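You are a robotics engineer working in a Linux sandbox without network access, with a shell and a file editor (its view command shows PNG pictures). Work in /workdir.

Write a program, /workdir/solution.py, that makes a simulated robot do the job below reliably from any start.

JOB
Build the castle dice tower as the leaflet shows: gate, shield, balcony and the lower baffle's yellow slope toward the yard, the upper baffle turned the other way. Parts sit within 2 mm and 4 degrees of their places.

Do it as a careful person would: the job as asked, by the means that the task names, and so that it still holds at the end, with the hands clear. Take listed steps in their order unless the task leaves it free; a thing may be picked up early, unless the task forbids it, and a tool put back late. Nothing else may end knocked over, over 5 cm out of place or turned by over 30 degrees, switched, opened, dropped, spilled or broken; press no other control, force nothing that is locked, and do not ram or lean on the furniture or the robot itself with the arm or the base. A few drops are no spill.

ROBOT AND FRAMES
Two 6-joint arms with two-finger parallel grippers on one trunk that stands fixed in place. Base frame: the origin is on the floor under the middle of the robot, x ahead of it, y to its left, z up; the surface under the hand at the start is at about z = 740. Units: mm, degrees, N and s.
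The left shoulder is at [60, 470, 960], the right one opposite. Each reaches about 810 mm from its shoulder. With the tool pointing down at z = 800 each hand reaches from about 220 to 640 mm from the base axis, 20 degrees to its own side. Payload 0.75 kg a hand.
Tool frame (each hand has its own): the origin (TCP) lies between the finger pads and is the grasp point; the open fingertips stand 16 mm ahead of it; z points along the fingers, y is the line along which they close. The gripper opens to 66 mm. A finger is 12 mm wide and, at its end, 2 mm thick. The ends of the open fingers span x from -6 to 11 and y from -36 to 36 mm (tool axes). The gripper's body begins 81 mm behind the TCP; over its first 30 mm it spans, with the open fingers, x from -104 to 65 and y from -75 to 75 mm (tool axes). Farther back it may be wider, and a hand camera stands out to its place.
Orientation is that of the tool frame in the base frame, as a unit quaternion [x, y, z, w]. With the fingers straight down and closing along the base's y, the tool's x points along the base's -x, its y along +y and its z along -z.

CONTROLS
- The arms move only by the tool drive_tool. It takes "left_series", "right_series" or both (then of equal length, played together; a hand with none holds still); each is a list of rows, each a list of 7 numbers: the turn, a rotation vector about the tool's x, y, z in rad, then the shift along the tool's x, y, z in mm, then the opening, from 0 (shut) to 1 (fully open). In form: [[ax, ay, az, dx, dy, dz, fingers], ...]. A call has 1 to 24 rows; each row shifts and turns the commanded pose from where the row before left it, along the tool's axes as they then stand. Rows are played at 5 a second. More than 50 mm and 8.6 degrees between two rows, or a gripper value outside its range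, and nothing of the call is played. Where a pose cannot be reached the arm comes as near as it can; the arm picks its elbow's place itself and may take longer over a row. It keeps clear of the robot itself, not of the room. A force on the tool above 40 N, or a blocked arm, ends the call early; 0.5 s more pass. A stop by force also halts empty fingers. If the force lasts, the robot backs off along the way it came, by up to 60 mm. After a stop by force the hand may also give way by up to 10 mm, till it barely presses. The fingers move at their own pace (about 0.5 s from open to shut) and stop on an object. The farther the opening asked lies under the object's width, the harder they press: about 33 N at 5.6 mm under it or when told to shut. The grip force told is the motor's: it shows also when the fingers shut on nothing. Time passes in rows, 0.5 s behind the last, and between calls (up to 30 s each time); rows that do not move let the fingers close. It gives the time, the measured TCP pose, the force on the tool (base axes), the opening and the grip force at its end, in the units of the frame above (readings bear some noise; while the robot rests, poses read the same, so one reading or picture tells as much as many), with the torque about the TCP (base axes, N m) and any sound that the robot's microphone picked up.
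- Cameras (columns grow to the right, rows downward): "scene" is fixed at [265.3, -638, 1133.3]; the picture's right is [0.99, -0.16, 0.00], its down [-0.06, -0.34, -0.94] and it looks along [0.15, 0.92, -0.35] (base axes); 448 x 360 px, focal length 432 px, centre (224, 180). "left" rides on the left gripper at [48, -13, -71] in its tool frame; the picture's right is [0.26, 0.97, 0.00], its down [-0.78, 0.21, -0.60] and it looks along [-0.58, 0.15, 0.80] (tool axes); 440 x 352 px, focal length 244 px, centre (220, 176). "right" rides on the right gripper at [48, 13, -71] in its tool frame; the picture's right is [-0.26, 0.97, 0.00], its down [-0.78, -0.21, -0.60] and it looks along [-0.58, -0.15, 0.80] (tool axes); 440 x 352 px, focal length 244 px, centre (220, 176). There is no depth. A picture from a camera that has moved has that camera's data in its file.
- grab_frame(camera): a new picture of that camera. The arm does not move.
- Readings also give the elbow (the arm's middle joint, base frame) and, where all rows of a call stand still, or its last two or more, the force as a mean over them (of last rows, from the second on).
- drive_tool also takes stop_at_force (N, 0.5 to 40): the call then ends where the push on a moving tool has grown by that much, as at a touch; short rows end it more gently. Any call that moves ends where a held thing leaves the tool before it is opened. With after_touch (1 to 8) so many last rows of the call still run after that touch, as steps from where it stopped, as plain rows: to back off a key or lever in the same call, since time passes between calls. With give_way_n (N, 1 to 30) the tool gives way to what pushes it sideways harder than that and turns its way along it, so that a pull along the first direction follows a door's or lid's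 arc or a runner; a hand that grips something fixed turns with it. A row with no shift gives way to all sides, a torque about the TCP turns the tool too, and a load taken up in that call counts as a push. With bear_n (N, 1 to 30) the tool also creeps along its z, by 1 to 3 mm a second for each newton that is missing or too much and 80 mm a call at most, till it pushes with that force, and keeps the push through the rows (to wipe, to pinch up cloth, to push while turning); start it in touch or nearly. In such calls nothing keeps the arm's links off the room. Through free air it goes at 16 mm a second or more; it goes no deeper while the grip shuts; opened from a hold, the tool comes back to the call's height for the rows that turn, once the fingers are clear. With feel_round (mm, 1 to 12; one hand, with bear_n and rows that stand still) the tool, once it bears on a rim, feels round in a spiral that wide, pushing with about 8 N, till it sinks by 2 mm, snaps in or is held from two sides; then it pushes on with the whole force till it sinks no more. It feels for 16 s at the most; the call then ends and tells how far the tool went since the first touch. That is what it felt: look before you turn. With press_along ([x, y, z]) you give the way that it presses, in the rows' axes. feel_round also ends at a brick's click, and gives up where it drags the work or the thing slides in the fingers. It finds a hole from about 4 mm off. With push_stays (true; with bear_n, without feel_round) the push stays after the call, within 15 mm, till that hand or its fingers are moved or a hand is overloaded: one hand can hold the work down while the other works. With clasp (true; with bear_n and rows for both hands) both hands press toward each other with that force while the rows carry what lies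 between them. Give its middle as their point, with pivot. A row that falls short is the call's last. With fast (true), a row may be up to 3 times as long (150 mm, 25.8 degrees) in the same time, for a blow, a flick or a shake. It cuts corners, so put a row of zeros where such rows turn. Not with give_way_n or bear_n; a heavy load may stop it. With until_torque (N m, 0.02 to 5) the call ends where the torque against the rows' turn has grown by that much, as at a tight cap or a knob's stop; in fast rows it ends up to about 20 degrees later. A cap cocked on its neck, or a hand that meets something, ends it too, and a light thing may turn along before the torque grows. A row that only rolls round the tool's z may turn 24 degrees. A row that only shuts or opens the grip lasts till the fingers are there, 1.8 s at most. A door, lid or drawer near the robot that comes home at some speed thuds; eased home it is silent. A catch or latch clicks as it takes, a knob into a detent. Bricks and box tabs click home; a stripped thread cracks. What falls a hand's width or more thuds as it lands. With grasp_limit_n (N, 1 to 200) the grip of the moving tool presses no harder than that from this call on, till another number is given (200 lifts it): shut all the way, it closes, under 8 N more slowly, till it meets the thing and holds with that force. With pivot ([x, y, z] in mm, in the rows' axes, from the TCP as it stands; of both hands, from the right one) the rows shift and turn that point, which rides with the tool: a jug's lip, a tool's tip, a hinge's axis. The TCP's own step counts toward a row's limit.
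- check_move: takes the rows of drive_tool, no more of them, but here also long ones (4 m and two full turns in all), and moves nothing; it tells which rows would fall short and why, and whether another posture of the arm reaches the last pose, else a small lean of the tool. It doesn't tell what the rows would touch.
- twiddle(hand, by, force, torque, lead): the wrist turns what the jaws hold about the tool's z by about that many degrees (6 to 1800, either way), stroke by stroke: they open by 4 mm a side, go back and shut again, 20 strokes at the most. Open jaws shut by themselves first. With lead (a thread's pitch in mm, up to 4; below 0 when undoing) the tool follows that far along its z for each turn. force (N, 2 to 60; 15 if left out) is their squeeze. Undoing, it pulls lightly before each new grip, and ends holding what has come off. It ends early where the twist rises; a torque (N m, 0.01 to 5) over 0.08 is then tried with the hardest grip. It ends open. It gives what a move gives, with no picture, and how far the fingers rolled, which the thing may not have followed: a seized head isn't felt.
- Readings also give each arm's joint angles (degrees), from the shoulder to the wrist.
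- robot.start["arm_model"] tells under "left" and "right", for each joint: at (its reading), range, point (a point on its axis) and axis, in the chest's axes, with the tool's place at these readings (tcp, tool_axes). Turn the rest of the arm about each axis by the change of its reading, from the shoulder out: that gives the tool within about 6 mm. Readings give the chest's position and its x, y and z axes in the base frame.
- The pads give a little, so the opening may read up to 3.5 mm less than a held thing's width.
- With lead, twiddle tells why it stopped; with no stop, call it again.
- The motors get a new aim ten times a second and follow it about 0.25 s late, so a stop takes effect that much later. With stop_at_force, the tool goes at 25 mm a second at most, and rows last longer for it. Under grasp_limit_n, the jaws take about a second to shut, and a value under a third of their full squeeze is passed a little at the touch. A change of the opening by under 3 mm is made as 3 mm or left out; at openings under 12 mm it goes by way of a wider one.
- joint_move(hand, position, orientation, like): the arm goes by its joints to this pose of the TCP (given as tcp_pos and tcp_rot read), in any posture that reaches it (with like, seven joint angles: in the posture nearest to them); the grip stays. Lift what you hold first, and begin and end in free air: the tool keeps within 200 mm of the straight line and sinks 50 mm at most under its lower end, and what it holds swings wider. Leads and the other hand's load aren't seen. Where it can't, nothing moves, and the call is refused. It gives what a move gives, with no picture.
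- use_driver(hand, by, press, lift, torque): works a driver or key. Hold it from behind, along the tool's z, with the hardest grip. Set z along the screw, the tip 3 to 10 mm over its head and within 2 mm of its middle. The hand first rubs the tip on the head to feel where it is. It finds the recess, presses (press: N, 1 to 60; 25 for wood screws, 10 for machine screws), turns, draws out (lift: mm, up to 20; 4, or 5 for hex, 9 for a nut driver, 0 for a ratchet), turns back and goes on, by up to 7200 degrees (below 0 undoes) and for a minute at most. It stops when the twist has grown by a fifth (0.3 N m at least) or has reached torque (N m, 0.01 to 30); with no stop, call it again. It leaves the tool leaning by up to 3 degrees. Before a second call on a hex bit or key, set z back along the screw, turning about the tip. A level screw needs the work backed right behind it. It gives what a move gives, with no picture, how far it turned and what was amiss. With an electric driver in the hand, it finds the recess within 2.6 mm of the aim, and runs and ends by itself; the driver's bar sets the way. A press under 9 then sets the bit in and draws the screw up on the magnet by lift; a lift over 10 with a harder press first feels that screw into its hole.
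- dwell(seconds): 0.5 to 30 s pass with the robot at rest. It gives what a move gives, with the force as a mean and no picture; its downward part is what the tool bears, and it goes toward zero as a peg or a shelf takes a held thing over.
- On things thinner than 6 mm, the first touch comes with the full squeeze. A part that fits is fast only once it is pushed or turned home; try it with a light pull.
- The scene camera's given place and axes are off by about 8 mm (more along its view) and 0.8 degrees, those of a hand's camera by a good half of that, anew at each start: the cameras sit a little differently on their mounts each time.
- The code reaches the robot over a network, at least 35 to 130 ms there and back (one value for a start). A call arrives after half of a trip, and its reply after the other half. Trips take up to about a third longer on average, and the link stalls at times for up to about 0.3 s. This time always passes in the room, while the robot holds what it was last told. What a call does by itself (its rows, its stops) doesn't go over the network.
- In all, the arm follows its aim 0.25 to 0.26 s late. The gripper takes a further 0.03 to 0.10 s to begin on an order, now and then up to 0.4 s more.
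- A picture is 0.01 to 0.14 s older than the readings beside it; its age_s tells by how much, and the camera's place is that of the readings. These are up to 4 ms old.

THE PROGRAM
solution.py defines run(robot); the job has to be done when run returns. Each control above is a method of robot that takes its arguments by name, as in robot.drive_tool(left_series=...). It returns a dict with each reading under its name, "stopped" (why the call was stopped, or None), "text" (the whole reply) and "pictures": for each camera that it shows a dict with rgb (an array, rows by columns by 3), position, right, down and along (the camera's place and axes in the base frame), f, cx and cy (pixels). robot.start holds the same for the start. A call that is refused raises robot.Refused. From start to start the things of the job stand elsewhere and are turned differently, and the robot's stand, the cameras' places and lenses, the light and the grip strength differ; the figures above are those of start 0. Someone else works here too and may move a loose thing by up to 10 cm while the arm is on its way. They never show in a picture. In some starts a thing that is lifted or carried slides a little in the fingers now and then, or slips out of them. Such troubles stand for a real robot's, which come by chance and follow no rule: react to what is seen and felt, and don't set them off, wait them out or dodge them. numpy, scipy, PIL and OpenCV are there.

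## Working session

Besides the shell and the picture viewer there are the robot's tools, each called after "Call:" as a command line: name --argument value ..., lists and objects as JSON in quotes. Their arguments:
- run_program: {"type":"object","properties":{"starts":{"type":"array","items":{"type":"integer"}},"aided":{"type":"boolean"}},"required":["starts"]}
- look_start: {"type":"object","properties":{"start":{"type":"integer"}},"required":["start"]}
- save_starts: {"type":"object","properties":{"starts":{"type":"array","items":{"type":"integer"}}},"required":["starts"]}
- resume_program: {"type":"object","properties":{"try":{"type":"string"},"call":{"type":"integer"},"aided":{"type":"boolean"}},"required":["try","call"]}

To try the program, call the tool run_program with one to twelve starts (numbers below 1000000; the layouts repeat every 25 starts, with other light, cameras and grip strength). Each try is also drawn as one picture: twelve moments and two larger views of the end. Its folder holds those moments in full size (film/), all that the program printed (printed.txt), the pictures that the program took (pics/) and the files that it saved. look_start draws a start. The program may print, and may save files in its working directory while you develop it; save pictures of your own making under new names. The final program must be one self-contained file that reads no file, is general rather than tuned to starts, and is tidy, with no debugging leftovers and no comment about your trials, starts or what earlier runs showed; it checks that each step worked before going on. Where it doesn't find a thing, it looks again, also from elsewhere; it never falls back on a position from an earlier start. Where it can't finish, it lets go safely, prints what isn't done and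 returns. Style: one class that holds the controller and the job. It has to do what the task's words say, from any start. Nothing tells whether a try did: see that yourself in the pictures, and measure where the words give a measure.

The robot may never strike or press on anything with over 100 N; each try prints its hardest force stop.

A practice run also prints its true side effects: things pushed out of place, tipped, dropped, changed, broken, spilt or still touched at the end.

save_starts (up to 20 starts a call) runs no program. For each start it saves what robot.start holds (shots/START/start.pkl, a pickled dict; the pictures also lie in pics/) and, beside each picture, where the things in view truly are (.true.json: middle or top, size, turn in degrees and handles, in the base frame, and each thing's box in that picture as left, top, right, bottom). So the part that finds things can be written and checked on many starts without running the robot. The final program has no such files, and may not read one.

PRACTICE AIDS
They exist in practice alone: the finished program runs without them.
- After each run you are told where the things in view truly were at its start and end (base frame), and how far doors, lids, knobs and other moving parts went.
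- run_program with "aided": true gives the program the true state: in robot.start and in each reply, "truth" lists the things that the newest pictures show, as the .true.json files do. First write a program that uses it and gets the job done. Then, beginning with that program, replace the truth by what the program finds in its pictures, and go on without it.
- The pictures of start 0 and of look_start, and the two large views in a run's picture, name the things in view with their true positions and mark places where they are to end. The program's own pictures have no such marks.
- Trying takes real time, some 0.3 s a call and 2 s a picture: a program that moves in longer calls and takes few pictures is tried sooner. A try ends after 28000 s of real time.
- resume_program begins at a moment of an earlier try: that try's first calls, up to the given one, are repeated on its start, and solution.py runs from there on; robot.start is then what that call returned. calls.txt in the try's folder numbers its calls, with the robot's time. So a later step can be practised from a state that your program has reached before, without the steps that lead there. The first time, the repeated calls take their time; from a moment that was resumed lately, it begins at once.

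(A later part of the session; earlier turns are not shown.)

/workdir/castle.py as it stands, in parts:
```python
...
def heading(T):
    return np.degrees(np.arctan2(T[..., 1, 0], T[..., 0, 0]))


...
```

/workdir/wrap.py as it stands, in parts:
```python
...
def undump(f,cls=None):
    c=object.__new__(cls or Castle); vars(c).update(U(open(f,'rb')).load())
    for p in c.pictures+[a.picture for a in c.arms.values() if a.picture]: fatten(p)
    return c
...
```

```bash
cd /workdir && cat src/f_move.py
```

```text
    # ------------------------------------------------------------ moving

    def note(self, text):
        print(f"{self.clock:6.1f} s  {text}")

    def read(self, reply):
        self.clock = reply["clock"]
        for side, arm in self.arms.items():
            arm.reading = pose(reply[side + "_tcp_pos"], Rotation.from_quat(reply[side + "_tcp_rot"]).as_matrix())
            arm.q, arm.gap = joints_for(side, arm.reading), reply[side + "_finger_gap"]
            arm.angles = reply[side + "_joint angles"]

    def tool(self, arm, q=None):
        return true_tool(arm.side, arm.q if q is None else q, arm.errors)

    def take_aim(self, arm):
        """Makes the arm's commanded pose known: the rows of drive_tool count from it."""
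        arm.aim, arm.sag = arm.reading, SAG
        self.read(self.robot.joint_move(hand=arm.side, position=arm.aim[:3, 3].tolist(), like=list(arm.angles),
                                        orientation=Rotation.from_matrix(arm.aim[:3, :3]).as_quat().tolist()))

    def play(self, arm, aims):
        rows, last = [], arm.aim
        for aim in aims:
            step = untwist(inverse(last) @ aim)
            count = int(max(norm(step[:3]) / 48, norm(step[3:]) / 8.4)) + 1
            for between in [last @ twist(step * k / count) for k in range(1, count)] + [aim]:
                d, last = untwist(inverse(last) @ between), between
                rows.append([*np.radians(d[3:]).tolist(), *d[:3].tolist(), arm.opening / 66])
        arm.parked, arm.aim = False, None
        for first in range(0, len(rows), 24):
            before, reply = arm.reading, self.robot.drive_tool(**{arm.side + "_series": rows[first:first + 24]})
            self.read(reply)
            if arm.held and self.slipped(arm):
                self.hints += list(np.linspace(before, arm.reading, 3)[:2, :3, 3])
                raise Trouble(f"the {arm.held.kind} slipped out of the {arm.side} hand")
            if reply["stopped"]:
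                raise Trouble(f"the {arm.side} arm was stopped: {reply['stopped']}")
        arm.aim = last

    def slipped(self, arm):
        return arm.gap < arm.held.gap - max(2, 0.3 * arm.held.gap)

    def set_fingers(self, arm, opening):
        if opening != arm.opening:
            arm.opening = opening
            self.play(arm, [arm.aim] * 3)

    def follow(self, arm, path, free=True):
        """Takes the joints through these readings, one a row, aiming ahead by their friction, which free moves teach."""
        path = np.where(np.abs(path - arm.q).max(0) > 0.5 * JERK, path, arm.q)
        way, aims = np.zeros(6), []
        for before, q in zip([arm.q, *path], path):
            way = np.where(np.abs(q - before) > 0.002, np.sign(q - before), way)
            aims.append(q + way * arm.friction)
        # The last aim takes the pull off the joints, so that they don't creep on.
        self.play(arm, links(arm.side, np.array(aims + aims[-1:] * 2 + [path[-1]]) - arm.sag)[2])
        overshoot = free * way * np.clip(arm.q - path[-1], -0.6, 0.6)
        arm.sag = arm.sag + 0.25 * way * overshoot
        arm.friction = np.clip(arm.friction - 0.2 * overshoot, 0.4 * FRICTION, 3 * FRICTION)

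    def line(self, arm, T, step):
        """Readings along the straight line from the tool's pose to T."""
        start = self.tool(arm)
        d = untwist(inverse(start) @ T)
        shares = np.linspace(0, 1, int(max(norm(d[:3]) / step, norm(d[3:]) / 4)) + 2)[1:, None]
        return readings_for(arm.side, start @ twist(d * shares), arm.errors)

    def glide(self, arm, T, step=9, free=True):
        """Moves the tool along a short straight line."""
        path = self.line(arm, T, step)
        if not within_limits(path).all():
            raise Trouble(f"the {arm.side} arm can't follow a straight line here")
        self.follow(arm, path, free)

    def retreat(self, arm, T):
        """Moves the tool away from the parts, as straight and as far towards T as the joints allow."""
        path = np.vstack([arm.q, self.line(arm, T, 9)])
        self.follow(arm, np.minimum(path[np.isfinite(path).all(1)], JOINT_MAX - 1))

    def settle(self, arm, T, point, slack, tries, free=True):
        """Nudges single joints until the frame `point` of the tool is within the slack of its place at T."""
        for attempt in range(tries + 1):
            now = self.tool(arm) @ point
            motion = untwist(inverse(now) @ self.tool(arm, arm.q + 0.01 * np.eye(6)) @ point).T / 0.01 / np.c_[slack]
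            error = untwist(inverse(now) @ T @ point) / slack
            if norm(error) < 1 + 0.06 * attempt or attempt == tries:
                return norm(error)
            options = []
            for used in map(np.array, itertools.product((False, True), repeat=6)):
                d = used * np.linalg.solve((motion * used).T @ (motion * used) + np.eye(6), (motion * used).T @ error)
                if used.any() and (np.abs(d) > 0.5 * JERK)[used].all():
                    options.append((norm(error - motion @ d) ** 2 + 0.5 * ((motion * JERK * used) ** 2).sum(), d))
            if not options:
                return norm(error)
            self.follow(arm, arm.q + min(options, key=lambda option: option[0])[1][None], free)

    # ------------------------------------------------------------ keeping clear

    def obstacles(self, *but):
        return [(m, body.T @ place) for body in self.bodies if not any(body is other for other in but) for m, place in body.members]

    def clearance(self, arm, q, gap, obstacles, held=None):
        """Least room round arm, hand and held part at each of the postures q."""
        balls = hand_points(gap)
        if held:
            balls = np.vstack([balls, np.c_[apply(held.T, SKINS[held.kind]), np.full(len(SKINS[held.kind]), 3)]])
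        elbow, wrist, _ = links(arm.side, q)
        forearm = np.linspace(wrist[:, :3, 3], elbow[:, :3, 3], 9, axis=1)
        points = np.concatenate([apply(self.tool(arm, q), balls[:, :3]), forearm], 1)
        radii = np.r_[balls[:, 3], np.full(9, 52)] + np.zeros(points.shape[:2])
        height = points[..., 2] - TABLE_Z
        room = np.minimum(height, norm(np.maximum(points[..., ::2] - STAND_EDGE, 0))) - radii
        if self.headroom is not None:
            leaning = points - np.clip(height - radii, 0, 270)[..., None] * [0.3, 0, 0]
            room = np.minimum(room, np.maximum(on_map(self.headroom, leaning), height - 275) - radii - 4)
        for model, T in obstacles:
            near = norm(points - apply(T, model.centre)) < norm(model.half) + radii + 20
            room[near] = np.minimum(room[near], distance_to(model, apply(inverse(T), points[near])) - radii[near])
        return room.min(1)

    def can_take(self, arm, poses, gap, obstacles, held=None):
        q = readings_for(arm.side, poses, arm.errors)
        return bool(within_limits(q, SPARE / 2).all()) and self.clearance(arm, q, gap, obstacles, held).min() > 0

    def steps_between(self, arm, a, b):
        tools = links(arm.side, np.linspace(a, b, 5))[2]
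        steps = untwist(inverse(tools[:-1]) @ tools[1:])
        return max(norm(steps[:, :3]).sum() / 32, norm(steps[:, 3:]).sum() / 6.5)

    def route(self, arm, goal, widening):
        """Postures to pass on a short way to the posture goal, on which the room grows so fast from each end."""
        obstacles = self.obstacles()
        ends = np.array([arm.q, goal])
        tools = links(arm.side, ends)[2]
        inward = np.stack([-np.cos(np.radians(ends[:, 0])), -np.sin(np.radians(ends[:, 0])), [0, 0]], -1)
        nodes = [joints_for(arm.side, pose(inward * pull + [0, 0, rise]) @ tools)
                 for rise in (25, 50, 100, 160, 230) for pull in (0, 70, 170)]
        nodes += [joints_for(arm.side, self.over_table(arm, reach, ends[:, 0], z)) * [1, 1, 1, 1, 1, 0] + ends * [0, 0, 0, 0, 0, 1]
                  for reach, z in ((330, 900), (330, 1040), (480, 1030))]
        nodes = np.vstack(nodes)
        nodes = nodes[within_limits(nodes, SPARE / 2)]
        nodes = np.vstack([ends, nodes[self.clearance(arm, nodes, arm.gap, obstacles, arm.held) > 8]])
        room = np.minimum(self.clearance(arm, nodes, arm.gap, obstacles, arm.held) - 2, 10)
        places = links(arm.side, nodes)[2][:, :3, 3]
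        lengths = norm(places[:, None] - places) + 1.5 * np.abs(nodes[:, None] - nodes).max(-1) + 50
        queue, done = [(0, 0, [0])], set()
        while queue:
            _, length, path = heapq.heappop(queue)
            here = path[-1]
            if here in done:
                continue
            if here:
                a, b = nodes[path[-2]], nodes[here]
                count = int(3 * self.steps_between(arm, a, b)) + 2
                growth = widening * np.arange(count)
                need = np.minimum(np.minimum(room[path[-2]] + growth, room[here] + growth[::-1]), 10)
                if (self.clearance(arm, np.linspace(a, b, count), arm.gap, obstacles, arm.held) < need).any():
                    continue
            if here == 1:
                return list(nodes[path[1:]])
            done.add(here)
            for k in set(range(len(nodes))) - done:
                heapq.heappush(queue, (length + lengths[here, k] + lengths[k, 1] * (k != 1), length + lengths[here, k], path + [k]))
        return []

    def over_table(self, arm, reach, swing, z):
        """Tool pose pointing down, so far from the shoulder and in this direction."""
        return shift(*SHOULDERS[arm.side][:2], z) @ turn("z", swing) @ shift(x=reach) @ DOWN

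    def travel(self, arm, T):
        for other in self.arms.values():
            if other is not arm:
                self.park(other)
        self.go(arm, T)

    def go(self, arm, T):
        goal = readings_for(arm.side, T, arm.errors)
        if not within_limits(goal):
            raise Trouble(f"out of the {arm.side} arm's reach")
        way = self.route(arm, goal, 1.5) or self.route(arm, goal, 0)
        if not way:
            raise Trouble(f"no clear way for the {arm.side} arm")
        for q in way:
            self.follow(arm, np.linspace(arm.q, q, int(self.steps_between(arm, arm.q, q)) + 2)[1:])

    def park(self, arm):
        if not arm.parked:
            self.go(arm, self.over_table(arm, 300, -4 * np.sign(SHOULDERS[arm.side][1]), 960))
            arm.parked = True

    # ------------------------------------------------------------ looking

    def snap(self, arm):
        shot = self.robot.grab_frame(camera=arm.side)["pictures"][arm.side]
        return Bag(arm=arm, q=arm.q, gap=arm.gap, shot=shot, clock=self.clock)

    def develop(self, pic):
        vars(pic).update(vars(make_picture(pic.shot, pic.arm.table)))
        pic.up = inverse(self.camera(pic))[:3, 2]
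        pic.hand = finger_scene(pic.arm.mount, pic.gap)
        if pic.arm.held:
            self.follow_held(pic)
            pic.hand.append((MODELS[pic.arm.held.kind], inverse(pic.arm.mount) @ pic.arm.held.T))
        pic.hand_mask = covered(pic, pic.hand)
        pic.arm.picture = pic
        return pic

    def look(self, arm):
        return self.develop(self.snap(arm))

    def follow_held(self, pic):
        """Finds how the held part sits in the fingers; it may have slid along them."""
        arm, held = pic.arm, pic.arm.held
        model, others, fingers = MODELS[held.kind], pic.hand + self.scenery(pic), covered(pic, pic.hand, 3)

        def refit(T, doubt, odds):
            spread = untwist(inverse(T) @ PADS @ twist(np.diag(doubt)) @ inverse(PADS) @ T)
            found = fit(pic, [(model, np.eye(4))], inverse(arm.mount) @ T, others, spread.T @ spread)
            if not found:
                return Bag(T=T, quality=0, merit=0)
            match = paint_match(pic, [(model, found.T)], fingers, mercy=0.5)
            merit = odds * found.quality ** 2 * np.sqrt(found.length) * match.score ** 3 / max(match.visible, 1) ** 2
            return Bag(T=arm.mount @ found.T, quality=found.quality, merit=merit)

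        def best_of(fits):
            return max(fits, key=lambda found: found.merit)

        unmoved, near = refit(held.T, (0.7, 0.5, 0.7, 0.6, 1, 0.6), 1), (3, 0.8, 3, 1, 4, 1)
        best = best_of([unmoved, refit(held.T, near, 0.88), refit(held.T, (7, 1, 7, 2, 10, 2), 0.8),
                        refit(held.T, (2, 1.5, 2, 4, 3, 6), 0.75)]
                       + [refit(shift(z=slide) @ held.T, (1.5, 0.6, 3, 0.8, 2 + slide / 2, 0.8), 0.85) for slide in (5, 10, 15, 20)])
        if best.quality < 0.33:
            best = best_of([best] + [refit(PADS @ turn("y", angle) @ inverse(PADS) @ held.T, (4, 1, 4, 2, 7, 2), 0.7)
                                     for angle in range(-75, 76, 15) if angle])
        if best is not unmoved:
            best = best_of([best, refit(best.T, near, 0.8)])
        held.quality = best.quality
        if best.quality > 0.25:
            held.T = best.T

    def viewpoints(self, wanted, count):
        """Tool poses from which the cameras best see the wanted cells of the table (which they discount)."""
        cells = grid(MAP_LOW, MAP_HIGH, CELL)[::4, ::4]
        points = np.concatenate([cells, np.full(cells.shape[:2] + (1,), TABLE_Z + 15)], -1)
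        options, obstacles = [], self.obstacles()
        for arm in self.arms.values():
            shot = self.robot.start["pictures"][arm.side]
            lens = make_picture(shot, 0)
            blind = np.pad(covered(lens, finger_scene(arm.mount, 66)), 1, constant_values=True)
            free = cv2.distanceTransform((~blind).astype(np.uint8), cv2.DIST_L2, 3)
            for reach, swing, z in itertools.product((250, 310, 370, 430, 490), range(0, 73, 8), (940, 1000)):
                T = self.over_table(arm, reach, -swing * np.sign(SHOULDERS[arm.side][1]), z)
                if T[0, 3] > 205 and self.can_take(arm, np.array([T, shift(z=-20) @ T]), 66, obstacles):
                    local = apply(inverse(T @ arm.mount), points)
                    at = np.where(local[..., 2:] > 20, project(lens, local), -9).astype(np.float32)
                    border = cv2.remap(free, at[..., 0], at[..., 1], cv2.INTER_NEAREST) * norm(local) / lens.f
                    options.append((arm, T, np.clip((border - 25) / 25, 0, 1) * np.clip((480 - norm(local)) / 200, 0, 1)))
        chosen = []
        for _ in range(count):
            arm, T, sees = options.pop(int(np.argmax([(sees * wanted).sum() for _, _, sees in options])))
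            wanted *= 1 - 0.85 * sees
            chosen.append((arm, T))
        return sorted(chosen, key=lambda view: (view[0].side, -abs(view[1][1, 3])))

    def survey(self):
        """Looks over the table until all parts are found; the first pictures also calibrate the cameras."""
        x, y = np.moveaxis(grid(MAP_LOW, MAP_HIGH, CELL)[::4, ::4], -1, 0)
        wanted = ((x > 220) & (x < 780) & (np.abs(y) < 580)) * np.where(np.abs(y) < 420, 1, 0.5)
        for count in (14, 6, 6, 6):
            raw = []
            for arm, T in self.viewpoints(wanted, count):
                self.travel(arm, T)
                raw.append(self.snap(arm))
            for arm in self.arms.values():
                if arm.table is None:
                    shots = [pic.shot for pic in raw if pic.arm is arm] + [self.robot.start["pictures"][arm.side]]
                    arm.table = table_colour(shots)
                    brightest = dict(shots[0], rgb=np.max([shot["rgb"] for shot in shots], 0))
                    arm.mount = find_mount(make_picture(brightest, arm.table), arm.side, arm.gap)
            self.take_stock([self.develop(pic) for pic in raw])
            while self.doubtful():
                self.peek(self.doubtful()[0])
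            if not self.missing():
                return
            self.note(f"still looking for: {', '.join(self.missing())}")

    def vantage(self, face, slant):
        """Arm and tool pose to look at a frame from its -y side, as slanting as reach allows up to this sine."""
        yaw, lean = np.mgrid[0:360:15, -60:61:12].reshape(2, -1)
        tools, options = face @ turn("z", yaw) @ DOWN @ turn("y", lean) @ shift(z=-110), []
        for arm in self.arms.values():
            eye, q = (inverse(face) @ tools @ arm.mount)[:, :3, 3], readings_for(arm.side, tools, arm.errors)
            costs = np.maximum(eye[:, 1] / norm(eye), -slant) + np.abs(lean) / 600 + np.abs(q[:, 3]) / 400 + 0.1 * arm.parked
            options += [(costs[k], arm, tools[k]) for k in np.flatnonzero(within_limits(q, SPARE))]
        for _, arm, T in sorted(options, key=lambda option: option[0]):
            if self.can_take(arm, np.array([T, shift(z=-20) @ T]), 66, self.obstacles()):
                return arm, T
        raise Trouble("no place to look from")

    def peek(self, body):
        """Looks at the front of a part whose kind or heading is in doubt, and the next time at its back."""
        self.note(f"taking another look at the {body.kind}")
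        spot = body.T @ inverse(nearest_rest(body.kind, body.T))
        face = spot @ turn("z", 180 * body.peeks) @ shift(0, -MODELS[body.kind].half[1], 15)
        body.peeks += 1
        if not self.attempt(lambda: self.inspect(*self.vantage(face, 0.55))):
            self.sort_out()

    def inspect(self, arm, T):
        """Looks at the parts with the open hand from this pose."""
        self.set_fingers(arm, 66)
        self.travel(arm, T)
        self.update(self.look(arm))
```

```bash
cd /workdir && cat wrap.py drive.py stub.py; ls runs/043_start231 | head -50
```

```text
# development wrapper: logs, checkpoints, resume
import os,sys,pickle,time,json,traceback,copyreg,io,linecache
os.environ['OMP_NUM_THREADS']=os.environ['OPENBLAS_NUM_THREADS']='1'
from h import *
linecache.getline(C.__file__,1)
ALL={**MODELS,**{('f',k):v for k,v in FINGERS.items()}}
class P(pickle.Pickler):
    def persistent_id(s,o):
        for k,v in ALL.items():
            if o is v: return k
        if isinstance(o,(Rob,io.IOBase)): return 'x'
class U(pickle.Unpickler):
    def persistent_load(s,k): return ALL.get(k)
def thin(pic):
    d={k:v for k,v in vars(pic).items() if k not in('rgb','tint','odds')}; return Bag(**d)
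def fatten(pic):
    vars(pic).update(vars(make_picture(pic.shot,pic.arm.table))); return pic
def dump(c,f):
    pics=c.pictures; ap={s:getattr(a,'picture',None) for s,a in c.arms.items()}
    c.pictures=[thin(p) for p in pics]
    for s,a in c.arms.items(): a.picture=thin(ap[s]) if ap[s] else None
    with open(f,'wb') as o: P(o).dump(vars(c))
    c.pictures=pics
    for s,a in c.arms.items(): a.picture=ap[s]
def undump(f,cls=None):
    c=object.__new__(cls or Castle); vars(c).update(U(open(f,'rb')).load())
    for p in c.pictures+[a.picture for a in c.arms.values() if a.picture]: fatten(p)
    return c
class Rob:
    def __init__(s,r,n=0): s.r=r; s.n=n; s.start=r.start; s.Refused=r.Refused; s.truth=None; s.drop=0; s.last=r.start
    def __getattr__(s,k):
        f=getattr(s.r,k)
        def g(**a):
            s.n+=1
            if k=='drive_tool' and s.drop:
                rows=list(a.values())[0]
                if len(rows)>6:
                    i=np.random.randint(0,len(rows)-5)
                    for r in rows[i:i+3]: r[6]=min(1,(s.drop+5)/66)
                    s.drop=0
            o=f(**a)
            if k=='grab_frame': s.truth=o.get('truth')
            else: s.last=o
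            return o
        return g
def F(v): return ' '.join(str(np.round(x,2)) if not isinstance(x,str) else x for x in v)
class Dev(Castle):
    def trace(s,*v): print(f'  [{s.robot.n} {s.clock:.0f}s]',F(v),file=s.log,flush=True)
    def note(s,t): print(f'[{s.robot.n} {s.clock:.0f}s {time.time()-s.t0:.0f}r]',t,file=s.log,flush=True)
    def look(s,arm):
        pic=s.snap(arm); s.k+=1
        # state before the picture is used, for replay
        keep=s.pictures; s.pictures=[]; maps=s.backdrop,s.room,s.headroom; s.backdrop=s.room=s.headroom=None
        s.raw=pic; s.truth=s.robot.truth; dump(s,f'look{s.k:03d}.pkl'); s.pictures=keep; s.backdrop,s.room,s.headroom=maps; s.raw=None
        before=arm.held.T if arm.held else None
        s.develop(pic); s.trace(f'look{s.k}',*(['held',arm.held.quality,untwist(arm.held.T@inverse(before))] if arm.held else []))
        return pic
    def observe(s,pic,body):
        m=s.measure(pic,body)
        if m.verdict=='found': s.absorb(m)
        if s.k and (getattr(s,'focus',None)==body.slot or m.verdict=='absent' or m.verdict=='found' and (getattr(s,'focus',None) is None or np.abs(m.offset[:3]).max()>3)):
            s.trace('    ',body.kind,m.verdict,*([m.fit.quality,m.match.score/max(1,m.match.visible),int(m.fit.length),m.offset] if getattr(m,'fit',None) else []))
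        return m.verdict
    def sight(s,arm,body):
        s.focus=body.slot
        try: return super().sight(arm,body)
        finally: s.focus=None
    def settle(s,arm,T,point,slack,tries,free=True):
        n=s.robot.n; e0=untwist(inverse(T@point)@s.tool(arm)@point); r=super().settle(arm,T,point,slack,tries,free)
        s.trace('  settle',s.robot.n-n,e0,'>',untwist(inverse(T@point)@s.tool(arm)@point),r); return r
    def seat(s,arm,place):
        s.perched=getattr(s,'perched',[]); n=len(s.tower.members)
        if n not in s.perched and np.random.rand()<s.cfg.get('perch',0):
            s.perched.append(n); T0=s.tool_for(arm,place)
            for i in range(50):
                p=apply(s.tower.T,[np.random.uniform(-75,75),np.random.uniform(-100,100),0]); d=p-(s.tower.T@place)[:3,3]
                zs=[z for z in range(25,220,5) if s.can_take(arm,(shift(d[0],d[1],d[2]+z)@T0)[None],arm.gap,s.obstacles(),arm.held)]
                if zs: break
            s.travel(arm,shift(d[0],d[1],d[2]+zs[0]+15)@T0); s.note(f'PERCH {apply(inverse(s.tower.T),p)[:2].round()} {zs[0]+15}')
            s.robot.drive_tool(**{arm.side+'_series':[[0]*6+[min(1,(arm.gap+6)/66)]]*3}); s.play(arm,[arm.aim]*4)
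        for i in range(s.repeat*(arm.held.kind in s.cfg.get('kinds',STOCK))):
            super().seat(arm,place); s.withdraw(arm)
        return super().seat(arm,place)
    def lead_in(s,arm,place):
        V=s.cfg.get('variants',{}).get(arm.held.kind)
        if V:
            s.nv=getattr(s,'nv',os.getpid())+1; vars(LEAD_IN[arm.held.kind]).update(V[s.nv%len(V)]); s.trace('VAR',s.nv%len(V))
        super().lead_in(arm,place)
    def standoff(s,place,T):
        f=sys._getframe(1)
        if f.f_code.co_name=='seat' and 'PROUD' in linecache.getline(f.f_code.co_filename,f.f_lineno): s.trace('TRY',f.f_locals['kind'])
        s.trace('standoff',untwist(inverse(s.tower.T@place)@T)); return super().standoff(place,T)
    def take(s,arm,body,grip):
        super().take(arm,body,grip)
        s.drops=getattr(s,'drops',[])
        if s.drops.count(body.kind)<1 and np.random.rand()<s.cfg.get('drop',{}).get(body.kind,0):
            s.drops.append(body.kind); s.robot.drop=arm.gap; s.note('DROP')
    def advance(s):
        dump(s,f'ck{s.robot.n:04d}.pkl'); super().advance()
def run(robot):
    cfg=json.load(open('/workdir/cfg.json')); rob=Rob(robot); t0=time.time()
    if robot.start['clock']>0.5:
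        c=undump(cfg['resume'],Dev); rob.n=int(cfg['resume'][-8:-4]); c.robot=rob; c.read(robot.start); c.resumed=True
    else: c=Dev(rob); c.k=0; c.resumed=False; c.room=None
    c.log=open('log.txt','w'); c.t0=t0; c.cfg=cfg; np.random.seed(os.getpid()); c.repeat=cfg.get('repeat',0)
    try: exec(open('/workdir/drive.py').read(),{**globals(),'c':c,'cfg':cfg})
    except Exception: traceback.print_exc(file=c.log); print(traceback.format_exc()[-300:])
    dump(c,f'ck{rob.n:04d}.pkl'); c.note('end'); print('calls',rob.n,'real %.0f'%(time.time()-t0),'members',[len(b.members) for b in c.bodies if b.kind=='yard'])
if not c.resumed: c.begin()
c.note('found '+' '.join(f"{b.kind}({b.T[0,3]:.0f},{b.T[1,3]:.0f},{heading(b.T):.0f};{b.lead:.0f})" for b in c.bodies))
tr=0
for i in range(cfg['actions']):
    if c.done() or any(len(b.members)>=cfg.get('until',99) for b in c.bodies): break
    try: c.advance()
    except Trouble as t:
        c.note('TROUBLE '+str(t)); tr+=1+3*('t find' in str(t))
        if tr>=cfg.get('troubles',3): break
import sys; sys.path.insert(0,'/workdir')
from wrap import run
calls.txt
ck0035.pkl
ck0056.pkl
ck0058.pkl
ck0072.pkl
ck0092.pkl
ck0095.pkl
ck0116.pkl
ck0147.pkl
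film
film.png
log.txt
look001.pkl
look002.pkl
look003.pkl
look004.pkl
look005.pkl
look006.pkl
look007.pkl
look008.pkl
look009.pkl
look010.pkl
look011.pkl
look012.pkl
look013.pkl
look014.pkl
look015.pkl
look016.pkl
look017.pkl
look018.pkl
look019.pkl
look020.pkl
look021.pkl
look022.pkl
look023.pkl
look024.pkl
look025.pkl
look026.pkl
look027.pkl
look028.pkl
pics
printed.txt
solution.py
```

```bash
cd /workdir && ./sm.sh 043 | grep -A1 "231\|228\|234"; grep -v "^  " runs/043_start231/log.txt | head -12; cat src/c_kin.py; cat h.py
```

```text
== /workdir/runs/043_start228
32 sliding the yard left | 36 TROUBLE the yard isn't where it was | 36 sliding the yard left | 49 mv shield right | 70 mv baffle right | 91 mv crown right | 112 +ramp left | 205 TROUBLE the ramp doesn't go in | 206 TROUBLE no room to put the ramp down | 206 TROUBLE no room to put the ramp down | 206 TROUBLE no room to put the ramp down | 206 TROUBLE no room to put the ramp down | 206 TROUBLE no room to put the ramp down | 206 TROUBLE no room to put the ramp down | 206 TROUBLE no room to put the ramp down | 206 end | 
--
== /workdir/runs/043_start231
32 taking another look at the shield | 35 mv baffle left | 56 TROUBLE the baffle isn't where it was | 58 sliding the yard right | 72 mv baffle left | 92 TROUBLE the baffle isn't where it was | 95 mv turret right | 116 +ramp right | 147 end | 
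--
32 mv turret left | 55 sliding the yard left | 71 mv baffle right | 90 +ramp right | 117 +gate left | 129 PERCH [-54. -37.] 55 | 131 TROUBLE the gate slipped out of the left | 138 taking another look at the gate | 140 taking another look at the gate | 145 taking another look at the gate | 148 mv gate left | 167 mv gate left | 186 +gate left | 218 +baffle right | 232 PERCH [  1. -37.] 75 | 234 TROUBLE the baffle slipped out of the right | 275 TROUBLE can't find the baffle | 275 +baffle left | 300 +shield right | 364 TROUBLE can't find the baffle | 364 end | 
== /workdir/runs/043_start233
--
== /workdir/runs/043_start234
32 mv gate left | 35 TROUBLE the gate isn't where it was | 37 sliding the yard left | 50 TROUBLE the yard slipped out of the left | 56 mv shield right | 79 sliding the yard left | 96 mv crown right | 115 TROUBLE the right arm was stopped r10 | 117 mv balcony right | 140 mv baffle left | 165 +ramp left | 195 +gate left | 227 +baffle left | 238 PERCH [-18. -56.] 55 | 240 TROUBLE the baffle slipped out of the left | 280 TROUBLE can't find the baffle | 280 +baffle left | 304 +shield right | 370 TROUBLE can't find the baffle | 370 end | 
[32 43s 103r] taking another look at the shield
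[35 66s 123r] found gate(566,219,50;1785) baffle(522,73,-37;3424) baffle(338,6,48;3997) yard(492,-117,174;20293) balcony(434,-371,10;375) ramp(501,-263,-62;1939) crown(549,-360,10;452) turret(592,-77,-1;796) shield(304,-141,-154;442)
[35 66s 126r] moving the baffle with the left hand
[56 105s 171r] TROUBLE the baffle isn't where it was
[58 109s 178r] sliding the yard with the right hand
[72 138s 214r] moving the baffle with the left hand
[92 175s 256r] TROUBLE the baffle isn't where it was
[95 180s 268r] moving the turret with the right hand
[116 221s 321r] putting the ramp on with the right hand
[147 277s 403r] TROUBLE found no way to get at the gate
[147 277s 414r] TROUBLE found no way to get at the gate
[147 277s 424r] TROUBLE found no way to get at the gate
# ---------------------------------------------------------------- arm geometry

TABLE_Z = 740
STAND_EDGE = (186, 835)  # x and z of the front edge of the slab that carries the arms
UPPER_ARM, FOREARM, HAND, CRANK = 305.9, 300.0, 199.7, 11.31
SHOULDERS = {"left": np.array([60, 470, 960.0]), "right": np.array([60, -470, 960.0])}
JOINT_MIN = np.array([-120, -103, 18, -110, 8, -174])
JOINT_MAX = np.array([120, 70, 175, 110, 125, 174])
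DOWN = turn("y", 180)
PADS = shift(3, 0, 12)  # where the fingers touch a part, in the tool frame


def links(side, q):
    """Poses of elbow, wrist and tool for the joint angles q."""
    q = np.moveaxis(np.asarray(q, float), -1, 0)
    elbow = pose(SHOULDERS[side]) @ turn("z", q[0]) @ turn("y", q[1] + CRANK) @ shift(z=UPPER_ARM)
    wrist = elbow @ turn("y", q[2] - CRANK) @ shift(z=FOREARM)
    return elbow, wrist, wrist @ turn("z", q[3]) @ turn("y", q[4]) @ turn("z", q[5]) @ shift(z=HAND)


def joints_for(side, T):
    """Joint angles for the tool pose T, elbow up; NaN where it is out of reach."""
    x, y, z = np.moveaxis(T[..., :3, 3] - HAND * T[..., :3, 2] - SHOULDERS[side], -1, 0)
    r = np.hypot(x, y)
    d = np.hypot(r, z)
    d = np.where(d < UPPER_ARM + FOREARM, d, np.nan)
    upper = np.arctan2(r, z) - np.arccos(np.clip((UPPER_ARM ** 2 + d * d - FOREARM ** 2) / (2 * UPPER_ARM * d), -1, 1))
    fore = np.degrees(np.arctan2(r - UPPER_ARM * np.sin(upper), z - UPPER_ARM * np.cos(upper)))
    swing, lift = np.degrees(np.arctan2(y, x)), np.degrees(upper) - CRANK
    M = turn("y", -fore) @ turn("z", -swing) @ T
    wrist = np.arctan2(M[..., 1, 2], M[..., 0, 2]), np.arccos(np.clip(M[..., 2, 2], -1, 1)), np.arctan2(M[..., 2, 1], -M[..., 2, 0])
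    return np.stack([swing, lift, fore - lift, *np.degrees(wrist)], -1)


def within_limits(q, spare=0):
    return ((q > JOINT_MIN + spare) & (q < JOINT_MAX - spare)).all(-1)


def bending(q, errors):
    """How far the joints truly are from their readings: fixed offsets and sag under the arm's weight."""
    upper, fore = np.sin(np.radians(q[..., 1] + CRANK)), np.sin(np.radians(q[..., 1] + q[..., 2]))
    hand = np.sin(np.radians(q[..., 1] + q[..., 2] + q[..., 4]))
    load = np.stack([0 * hand, upper + 0.7 * fore + 0.2 * hand - 1, fore + 0.3 * hand - 1, 0 * hand, hand, 0 * hand], -1)
    return errors[..., :6] + errors[..., 6:12] * load


def true_tool(side, q, errors):
    """Tool pose at the readings q, given the arm's errors: offsets, sag, place of shoulder and of fingers."""
    base = pose(SHOULDERS[side]) @ twist(errors[..., 12:18]) @ pose(-SHOULDERS[side])
    return base @ links(side, q + bending(q, errors))[2] @ twist(errors[..., 18:])


def readings_for(side, T, errors):
    """Inverse of true_tool."""
    base = pose(SHOULDERS[side]) @ twist(errors[12:18]) @ pose(-SHOULDERS[side])
    q = joints_for(side, inverse(base) @ T @ inverse(twist(errors[18:])))
    return q - bending(q - bending(q, errors), errors)


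def hand_points(gap):
    """Balls (tool frame; x, y, z, radius) that cover the fingers, the camera and the gripper's body."""
    balls = [(54, y, -80, 24) for y in (-13, 13)] + [(0, 0, z, 58) for z in (-140, -170, -200)]
    balls += [(x, y, -81, 9) for x in np.linspace(-104, 65, 10) for y in np.linspace(-75, 75, 9)]
    balls += [(x, y, -115, 9) for x in np.linspace(-104, 65, 5) for y in np.linspace(-75, 75, 5)]
    for z in (16, 12, 8, 4, 0, -5, -10, -16, -24, -34, -46, -62):
        s = (16 - max(z, -46)) / 56
        balls += [(x, side * (gap / 2 + y), z, 2.5 + 3 * s) for side in (1, -1)
                  for x in np.linspace(-2.5 - 18.7 * s, 8.5 + 11.5 * s, 3) for y in (4.8 * s, 2 + 23 * s)]
    return np.array(balls)


def can_open(kind, grip):
    """Whether the opened fingers stand clear of the part that they held."""
    balls = hand_points(grip.opening)
    return (distance_to(MODELS[kind], apply(inverse(grip.held), balls[:, :3])) > balls[:, 3]).all()


def make_grips(rows):
    """Ways to hold a part, each from the fingertips' middle in the part's frame and the tool's heading and lean.

    A grip with skew or roll comes at the part askew; the closing fingers then turn the part into line.
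    """
    x, y, z, yaw, lean, skew, roll, width, opening, cost = np.array(rows, float).T
    leaning = DOWN @ turn("y", lean)
    held = inverse(shift(x, y, z) @ turn("z", yaw) @ leaning @ shift(-3, 0, -16))
    approach = shift(x, y, z) @ turn("z", yaw + skew) @ leaning @ turn("x", roll) @ shift(-3, 0, -16)
    cost += np.abs(lean) / 10 + np.abs(skew) / 5 + np.abs(roll) / 4 + 3 * (roll != 0)
    return [Bag(held=h, approach=a, width=w, opening=o, cost=c) for h, a, w, o, c in zip(held, approach, width, opening, cost)]


def both_ways(*values):
    return sorted({0, *values, *np.negative(values)})


LEANS = both_ways(15, 25, 33, 40, 45, 49, 53, 56)
# Grips across a part: place along it, height of the fingertips and width.
ACROSS = dict(gate=(0, 22, 54), baffle=(0, 5, 54), shield=(0, 12, 54), balcony=(0, 12, 54), crown=(0, 9, 58),
              ramp=(15, 9, 43), turret=(0, 10, 18))
# Height of the fingertips when they pinch a wall.
PINCH = dict(yard=20, gate=34, baffle=8, shield=19, balcony=19, crown=9)


def fitting_grips(kind):
    """Upright or nearly upright grips across a part, as used to put it on the tower."""
    y, z, width = ACROSS[kind]
    yaws = range(0, 360, 30) if kind == "turret" else (90, 270)
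    return make_grips([(0, y, z + abs(lean) / 10, yaw, lean, 0, 0, width, min(66, width + 20), 0)
                       for lean in (0, 12, -12) for yaw in yaws])


def moving_grips(kind):
    """All grips for moving a part about the table: across it or on a wall, upright or leaning for reach."""
    thickness = 7 if kind == "crown" else 5
    a, b = 22 + thickness / 2, 28 + thickness / 2
    walls = [(-43.7, -31, 90), (43.7, -31, 90), (0, -71.7, 0)] if kind == "yard" else [(a, 0, 90), (-a, 0, 90), (0, b, 0), (0, -b, 0)]
    pinches, rows = list(itertools.product(both_ways(7, 14), both_ways(12, 22, 30), [0])), []
    if kind != "yard":
        pinches += [(along, 0, roll) for along in both_ways(8) for roll in both_ways(20, 28, 36, 42) if roll]
    for lean, flip in itertools.product(LEANS, (0, 180)):
        lowest = 4 + 6 * abs(np.sin(np.radians(lean)))
        if kind in PINCH:
            z = max(PINCH[kind], lowest + 16 * (kind == "yard"))
            for x, y, yaw in walls:
                rows += [(x + along * (not yaw), y + along * bool(yaw), max(z, 13 * bool(roll)), yaw + flip, lean, skew, roll,
                          thickness, 24, 2 + abs(along) / 30) for along, skew, roll in pinches]
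        if kind == "turret":
            z = 17 - 8 * np.cos(np.radians(2 * lean))
            rows += [(0, 0, z, yaw + flip, lean, 0, 0, 18, 40, 0) for yaw in range(0, 180, 15)]
        elif kind == "ramp":
            rows += [(0, y, max(9, lowest + 0.55 * abs(roll)), 90 + flip, lean, skew, roll, 43, 66, abs(y - 15) / 30)
                     for y in (8, 15, 21) for skew in both_ways(12, 22, 30) for roll in both_ways(12, 20)]
        elif kind != "yard":
            _, z, width = ACROSS[kind]
            rows += [(0, y, max(z, lowest), 90 + flip, lean, skew, 0, width, 66, abs(y) / 30)
                     for y in both_ways(10, 18) for skew in both_ways(66 - width)]
    return make_grips(rows)


def tumbling_grips(kind):
    """Grips for a fallen part: across its middle from all round, and across the height of a side wall."""
    y, _, width = ACROSS[kind]
    z = dict(gate=22, shield=15, balcony=15, turret=21).get(kind, 11)
    ways = [(shift(0, y, z) @ turn("z", 90) @ turn("y", lean), width) for lean in range(0, 360, 5)]
    if kind in PINCH:
        height = 21 if kind == "crown" else 2 * MODELS[kind].half[2]
        ways += [(shift(19 * side, 0, height / 2) @ turn("z", 90 * side + lean) @ turn("x", -90), height - 1)
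                 for side in (1, -1) for lean in (0, 20, -20)]
    depth = 4.5 if kind == "turret" else 2.5
    tools = [(T @ turn("z", flip) @ shift(-3, 0, depth - 16), width) for T, width in ways for flip in (0, 180)]
    return [Bag(held=inverse(T), approach=T, width=width, opening=min(66, width + 20), cost=0) for T, width in tools]


STOCK = dict(yard=1, ramp=1, gate=1, baffle=2, shield=1, balcony=1, crown=1, turret=1)
FITTING_GRIPS = {kind: fitting_grips(kind) for kind in ACROSS}
MOVING_GRIPS = {kind: moving_grips(kind) for kind in STOCK}
TUMBLING_GRIPS = {kind: tumbling_grips(kind) + MOVING_GRIPS[kind] for kind in ACROSS}
# Places behind a corner of the ramp from which the opening fingers push it round.
NUDGES = make_grips([(x, 48, 12, flip, lean, skew, 0, 12, 12, 0)
                     for x in (17, -17) for flip in (0, 180) for lean in LEANS for skew in both_ways(12, 22, 32, 42)])


import os
os.environ['OMP_NUM_THREADS']=os.environ['OPENBLAS_NUM_THREADS']='1'
import pickle,json,glob,time,sys
import castle as C
from castle import *
cv2.setNumThreads(1)
np.set_printoptions(suppress=True,precision=2,linewidth=200)
NAME={'castle courtyard':'yard','beige ramp':'ramp','gate storey':'gate','baffle floor':'baffle','shield storey':'shield','balcony storey':'balcony','battlements':'crown','red roofed turret':'turret'}
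def tposes(things):
    out=[]
    for t in things:
        if t['name'] in NAME:
            n=NAME[t['name']]
            out.append((n,shift(*t['centre'][:2],t['foot_top_z'][0])@turn('z',t['yaw'])@shift(y=4.5*(n=='balcony'))))
    return out
def truth(s):
    th={}
    for f in glob.glob(f'/workdir/shots/{s%25}/pics/*.true.json'):
        for t in json.load(open(f))['things']: th[(t['name'],tuple(t['centre']))]=t
    return tposes(th.values())
def draw(pic,scene,wanted,scale=3,pad=14,gamma=0.75):
    e=outline(pic,scene,wanted)
    im=(255*(np.asarray(pic.rgb)[:,:,::-1]/255.)**gamma).astype(np.uint8)
    im=cv2.resize(im,None,fx=scale,fy=scale,interpolation=cv2.INTER_CUBIC)
    for u in (e.pixel+0.5)*scale-0.5: cv2.circle(im,(int(round(u[0]*4)),int(round(u[1]*4))),4,(255,0,255),-1,cv2.LINE_AA,2)
    if pad is not None and len(e.pixel):
        lo=np.maximum((e.pixel.min(0)-pad)*scale,0).astype(int); hi=((e.pixel.max(0)+pad)*scale).astype(int)
        im=im[lo[1]:hi[1],lo[0]:hi[0]]
    return cv2.rotate(im,cv2.ROTATE_180)
from vis import tile
def load(s,run='008'):
    L=pickle.load(open(f'/workdir/runs/{run}_start{s}/log.pkl','rb')); c=Castle(Bag(start=None)); pics=[]
    for side,arm in c.arms.items():
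        ls=[l for l in L if l['cam']==side]
        arm.table=table_colour([l['pic'] for l in ls])
        top=dict(ls[0]['pic'],rgb=np.max([l['pic']['rgb'] for l in ls],0))
        arm.mount=find_mount(make_picture(top,arm.table),side,66)
        for l in ls:
            pic=make_picture(l['pic'],arm.table); pic.arm=arm; pic.rgb=l['pic']['rgb']; r=l['read']
            pic.q=joints_for(side,pose(r[side+'_tcp_pos'],Rotation.from_quat(r[side+'_tcp_rot']).as_matrix()))
            pic.hand=[(FINGERS[k],inverse(arm.mount)@shift(y=k*33)) for k in(1,-1)]; pic.hand_mask=covered(pic,pic.hand)
            pics.append(pic)
    return c,pics
```

View /workdir/runs/043_start231/film.png

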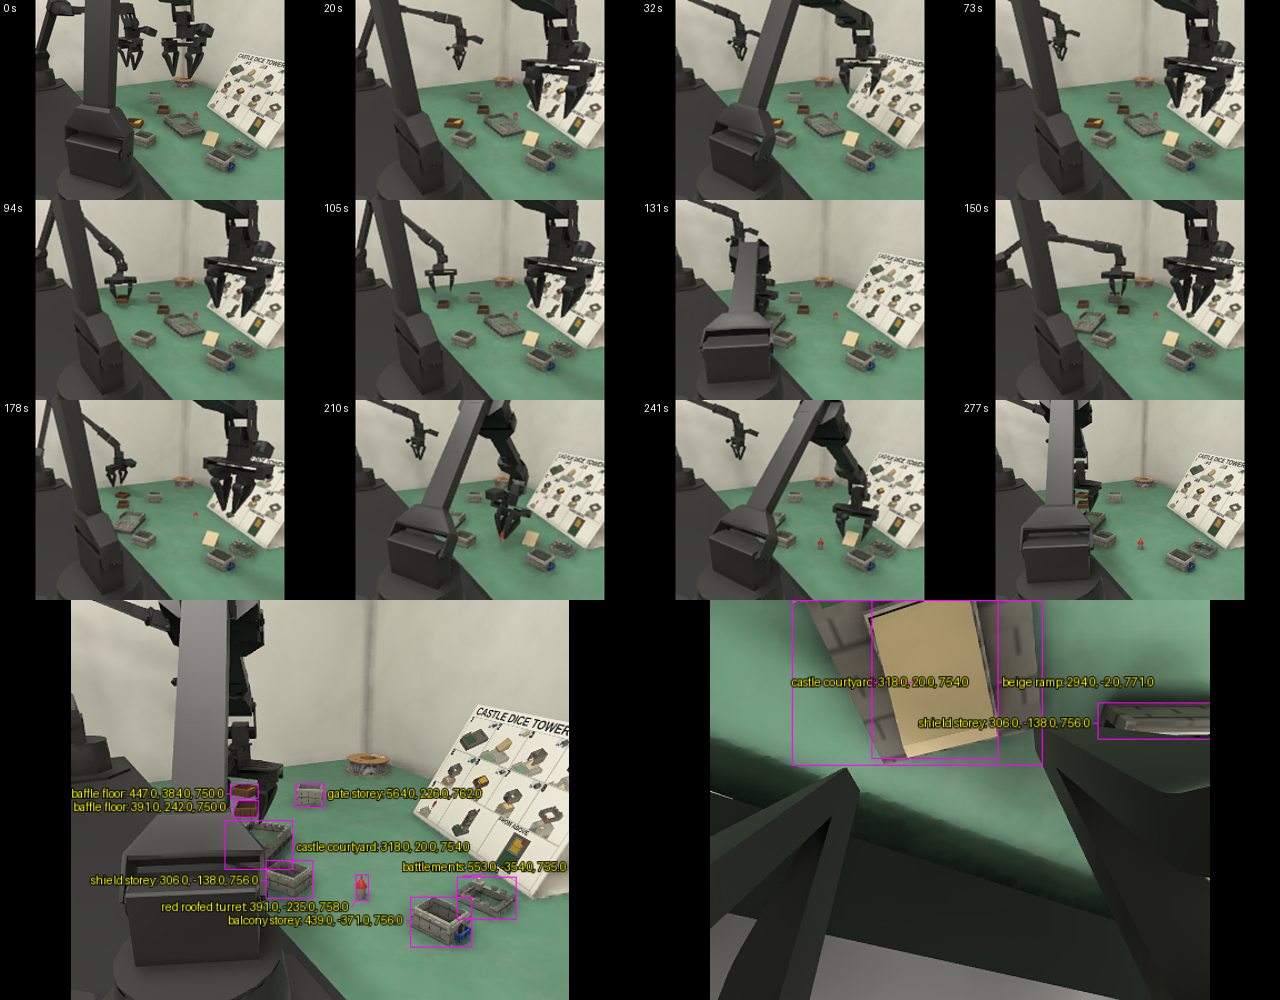

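```bash
cd /workdir && cat > t80.py <<'E'
from wrap import *
c=undump(sys.argv[1]); c.note=print
for b in c.bodies: print(b.kind,b.T[:3,3],heading(b.T).round(),b.T[2,:3],b.lost,len(b.members))
for a in c.arms.values(): print(a.side,a.errors, a.q, a.held and a.held.kind)
E
python t80.py runs/043_start231/ck0147.pkl; sed -n '/^\[35 66s 126r/,/^\[58 /p' runs/043_start231/log.txt | cut -c1-200
```

```text
gate [566.81 218.98 728.82] 50.0 [-0.06  0.01  1.  ] False 1
balcony [ 434.52 -371.41  739.99] 10.0 [ 0. -0.  1.] False 1
crown [ 549.32 -360.53  739.95] 10.0 [-0. -0.  1.] False 1
shield [ 304.63 -140.94  740.02] -154.0 [0. 0. 1.] False 1
baffle [390.55 238.91 739.92] -29.0 [-0. -0.  1.] False 1
yard [317.52  16.32 740.  ] 130.0 [ 0. -0.  1.] False 2
baffle [447.58 379.67 739.93] 31.0 [-0.  0.  1.] False 1
turret [ 389.01 -239.55  740.  ] 150.0 [ 0. -0.  1.] False 1
left [-1.47  1.02 -0.05  2.69 -2.47 -0.92  0.   -0.74 -0.53  0.   -0.07  0.   -0.3   0.32  1.38 -0.46  0.17 -0.01  0.35  0.75 -0.22  0.63 -0.09 -0.02] [ -3.26  -9.06 118.52  -1.36  71.53  -0.19] None
right [ 0.34  0.21 -0.3  -2.89  2.04 -4.35  0.   -0.04  0.39  0.    0.11  0.    0.93  0.64 -0.04 -0.12  0.13  0.    0.29 -0.06 -0.24  0.04 -0.06 -0.11] [  63.65   36.79   77.86    3.29   63.12 -152.  ] None
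[35 66s 126r] moving the baffle with the left hand
  [38 77s] look2
  [38 77s]      baffle found 0.47 0.93 2438 [ 2.11 -1.9  -2.03  0.04  1.12  0.32]
  [38 77s]      yard found 0.46 0.85 2426 [-2.39 -0.65 -3.23  0.95 -1.33 -0.09]
  [39 79s]   settle 0 [ 0.98  0.04  0.6   0.36  0.04 -0.08] > [ 0.98  0.04  0.6   0.36  0.04 -0.08] 0.57
  [43 86s]   settle 3 [ 3.08  0.55  3.72 -0.17  0.39  0.21] > [ 2.14  0.41  4.65  0.08 -0.31 -0.02] 2.38
  [44 86s] look3
  [44 86s]      baffle found 0.47 0.93 2689 [ 0.02 -0.04 -0.73  0.13  0.58  0.01]
  [47 89s] look4 held 0.45 [-0.04  0.29  0.5   0.6   0.13  0.07]
  [49 94s] look5 held 0.4 [-0.54 -0.21  3.56 -0.82  3.09 -0.04]
  [52 99s]   settle 2 [ 3.09  1.45  1.28  0.21 -0.3  -0.06] > [-2.29 -0.73 -1.32  0.14  0.27 -0.18] 1.35
  [56 105s] look6
  [56 105s]      baffle absent 0.44 0.93 2401 [-1.67 -1.96 -4.78 -1.34  1.22  0.32]
[56 105s 171r] TROUBLE the baffle isn't where it was
  [58 109s] look7
  [58 109s]      gate found 0.52 0.89 802 [ 0.04 -0.64  0.93 -0.96 -0.96 -0.31]
  [58 109s]      baffle found 0.45 0.89 486 [-2.13 -1.49 -5.29 -0.97  2.83 -0.08]
[58 109s 178r] sliding the yard with the right hand
```

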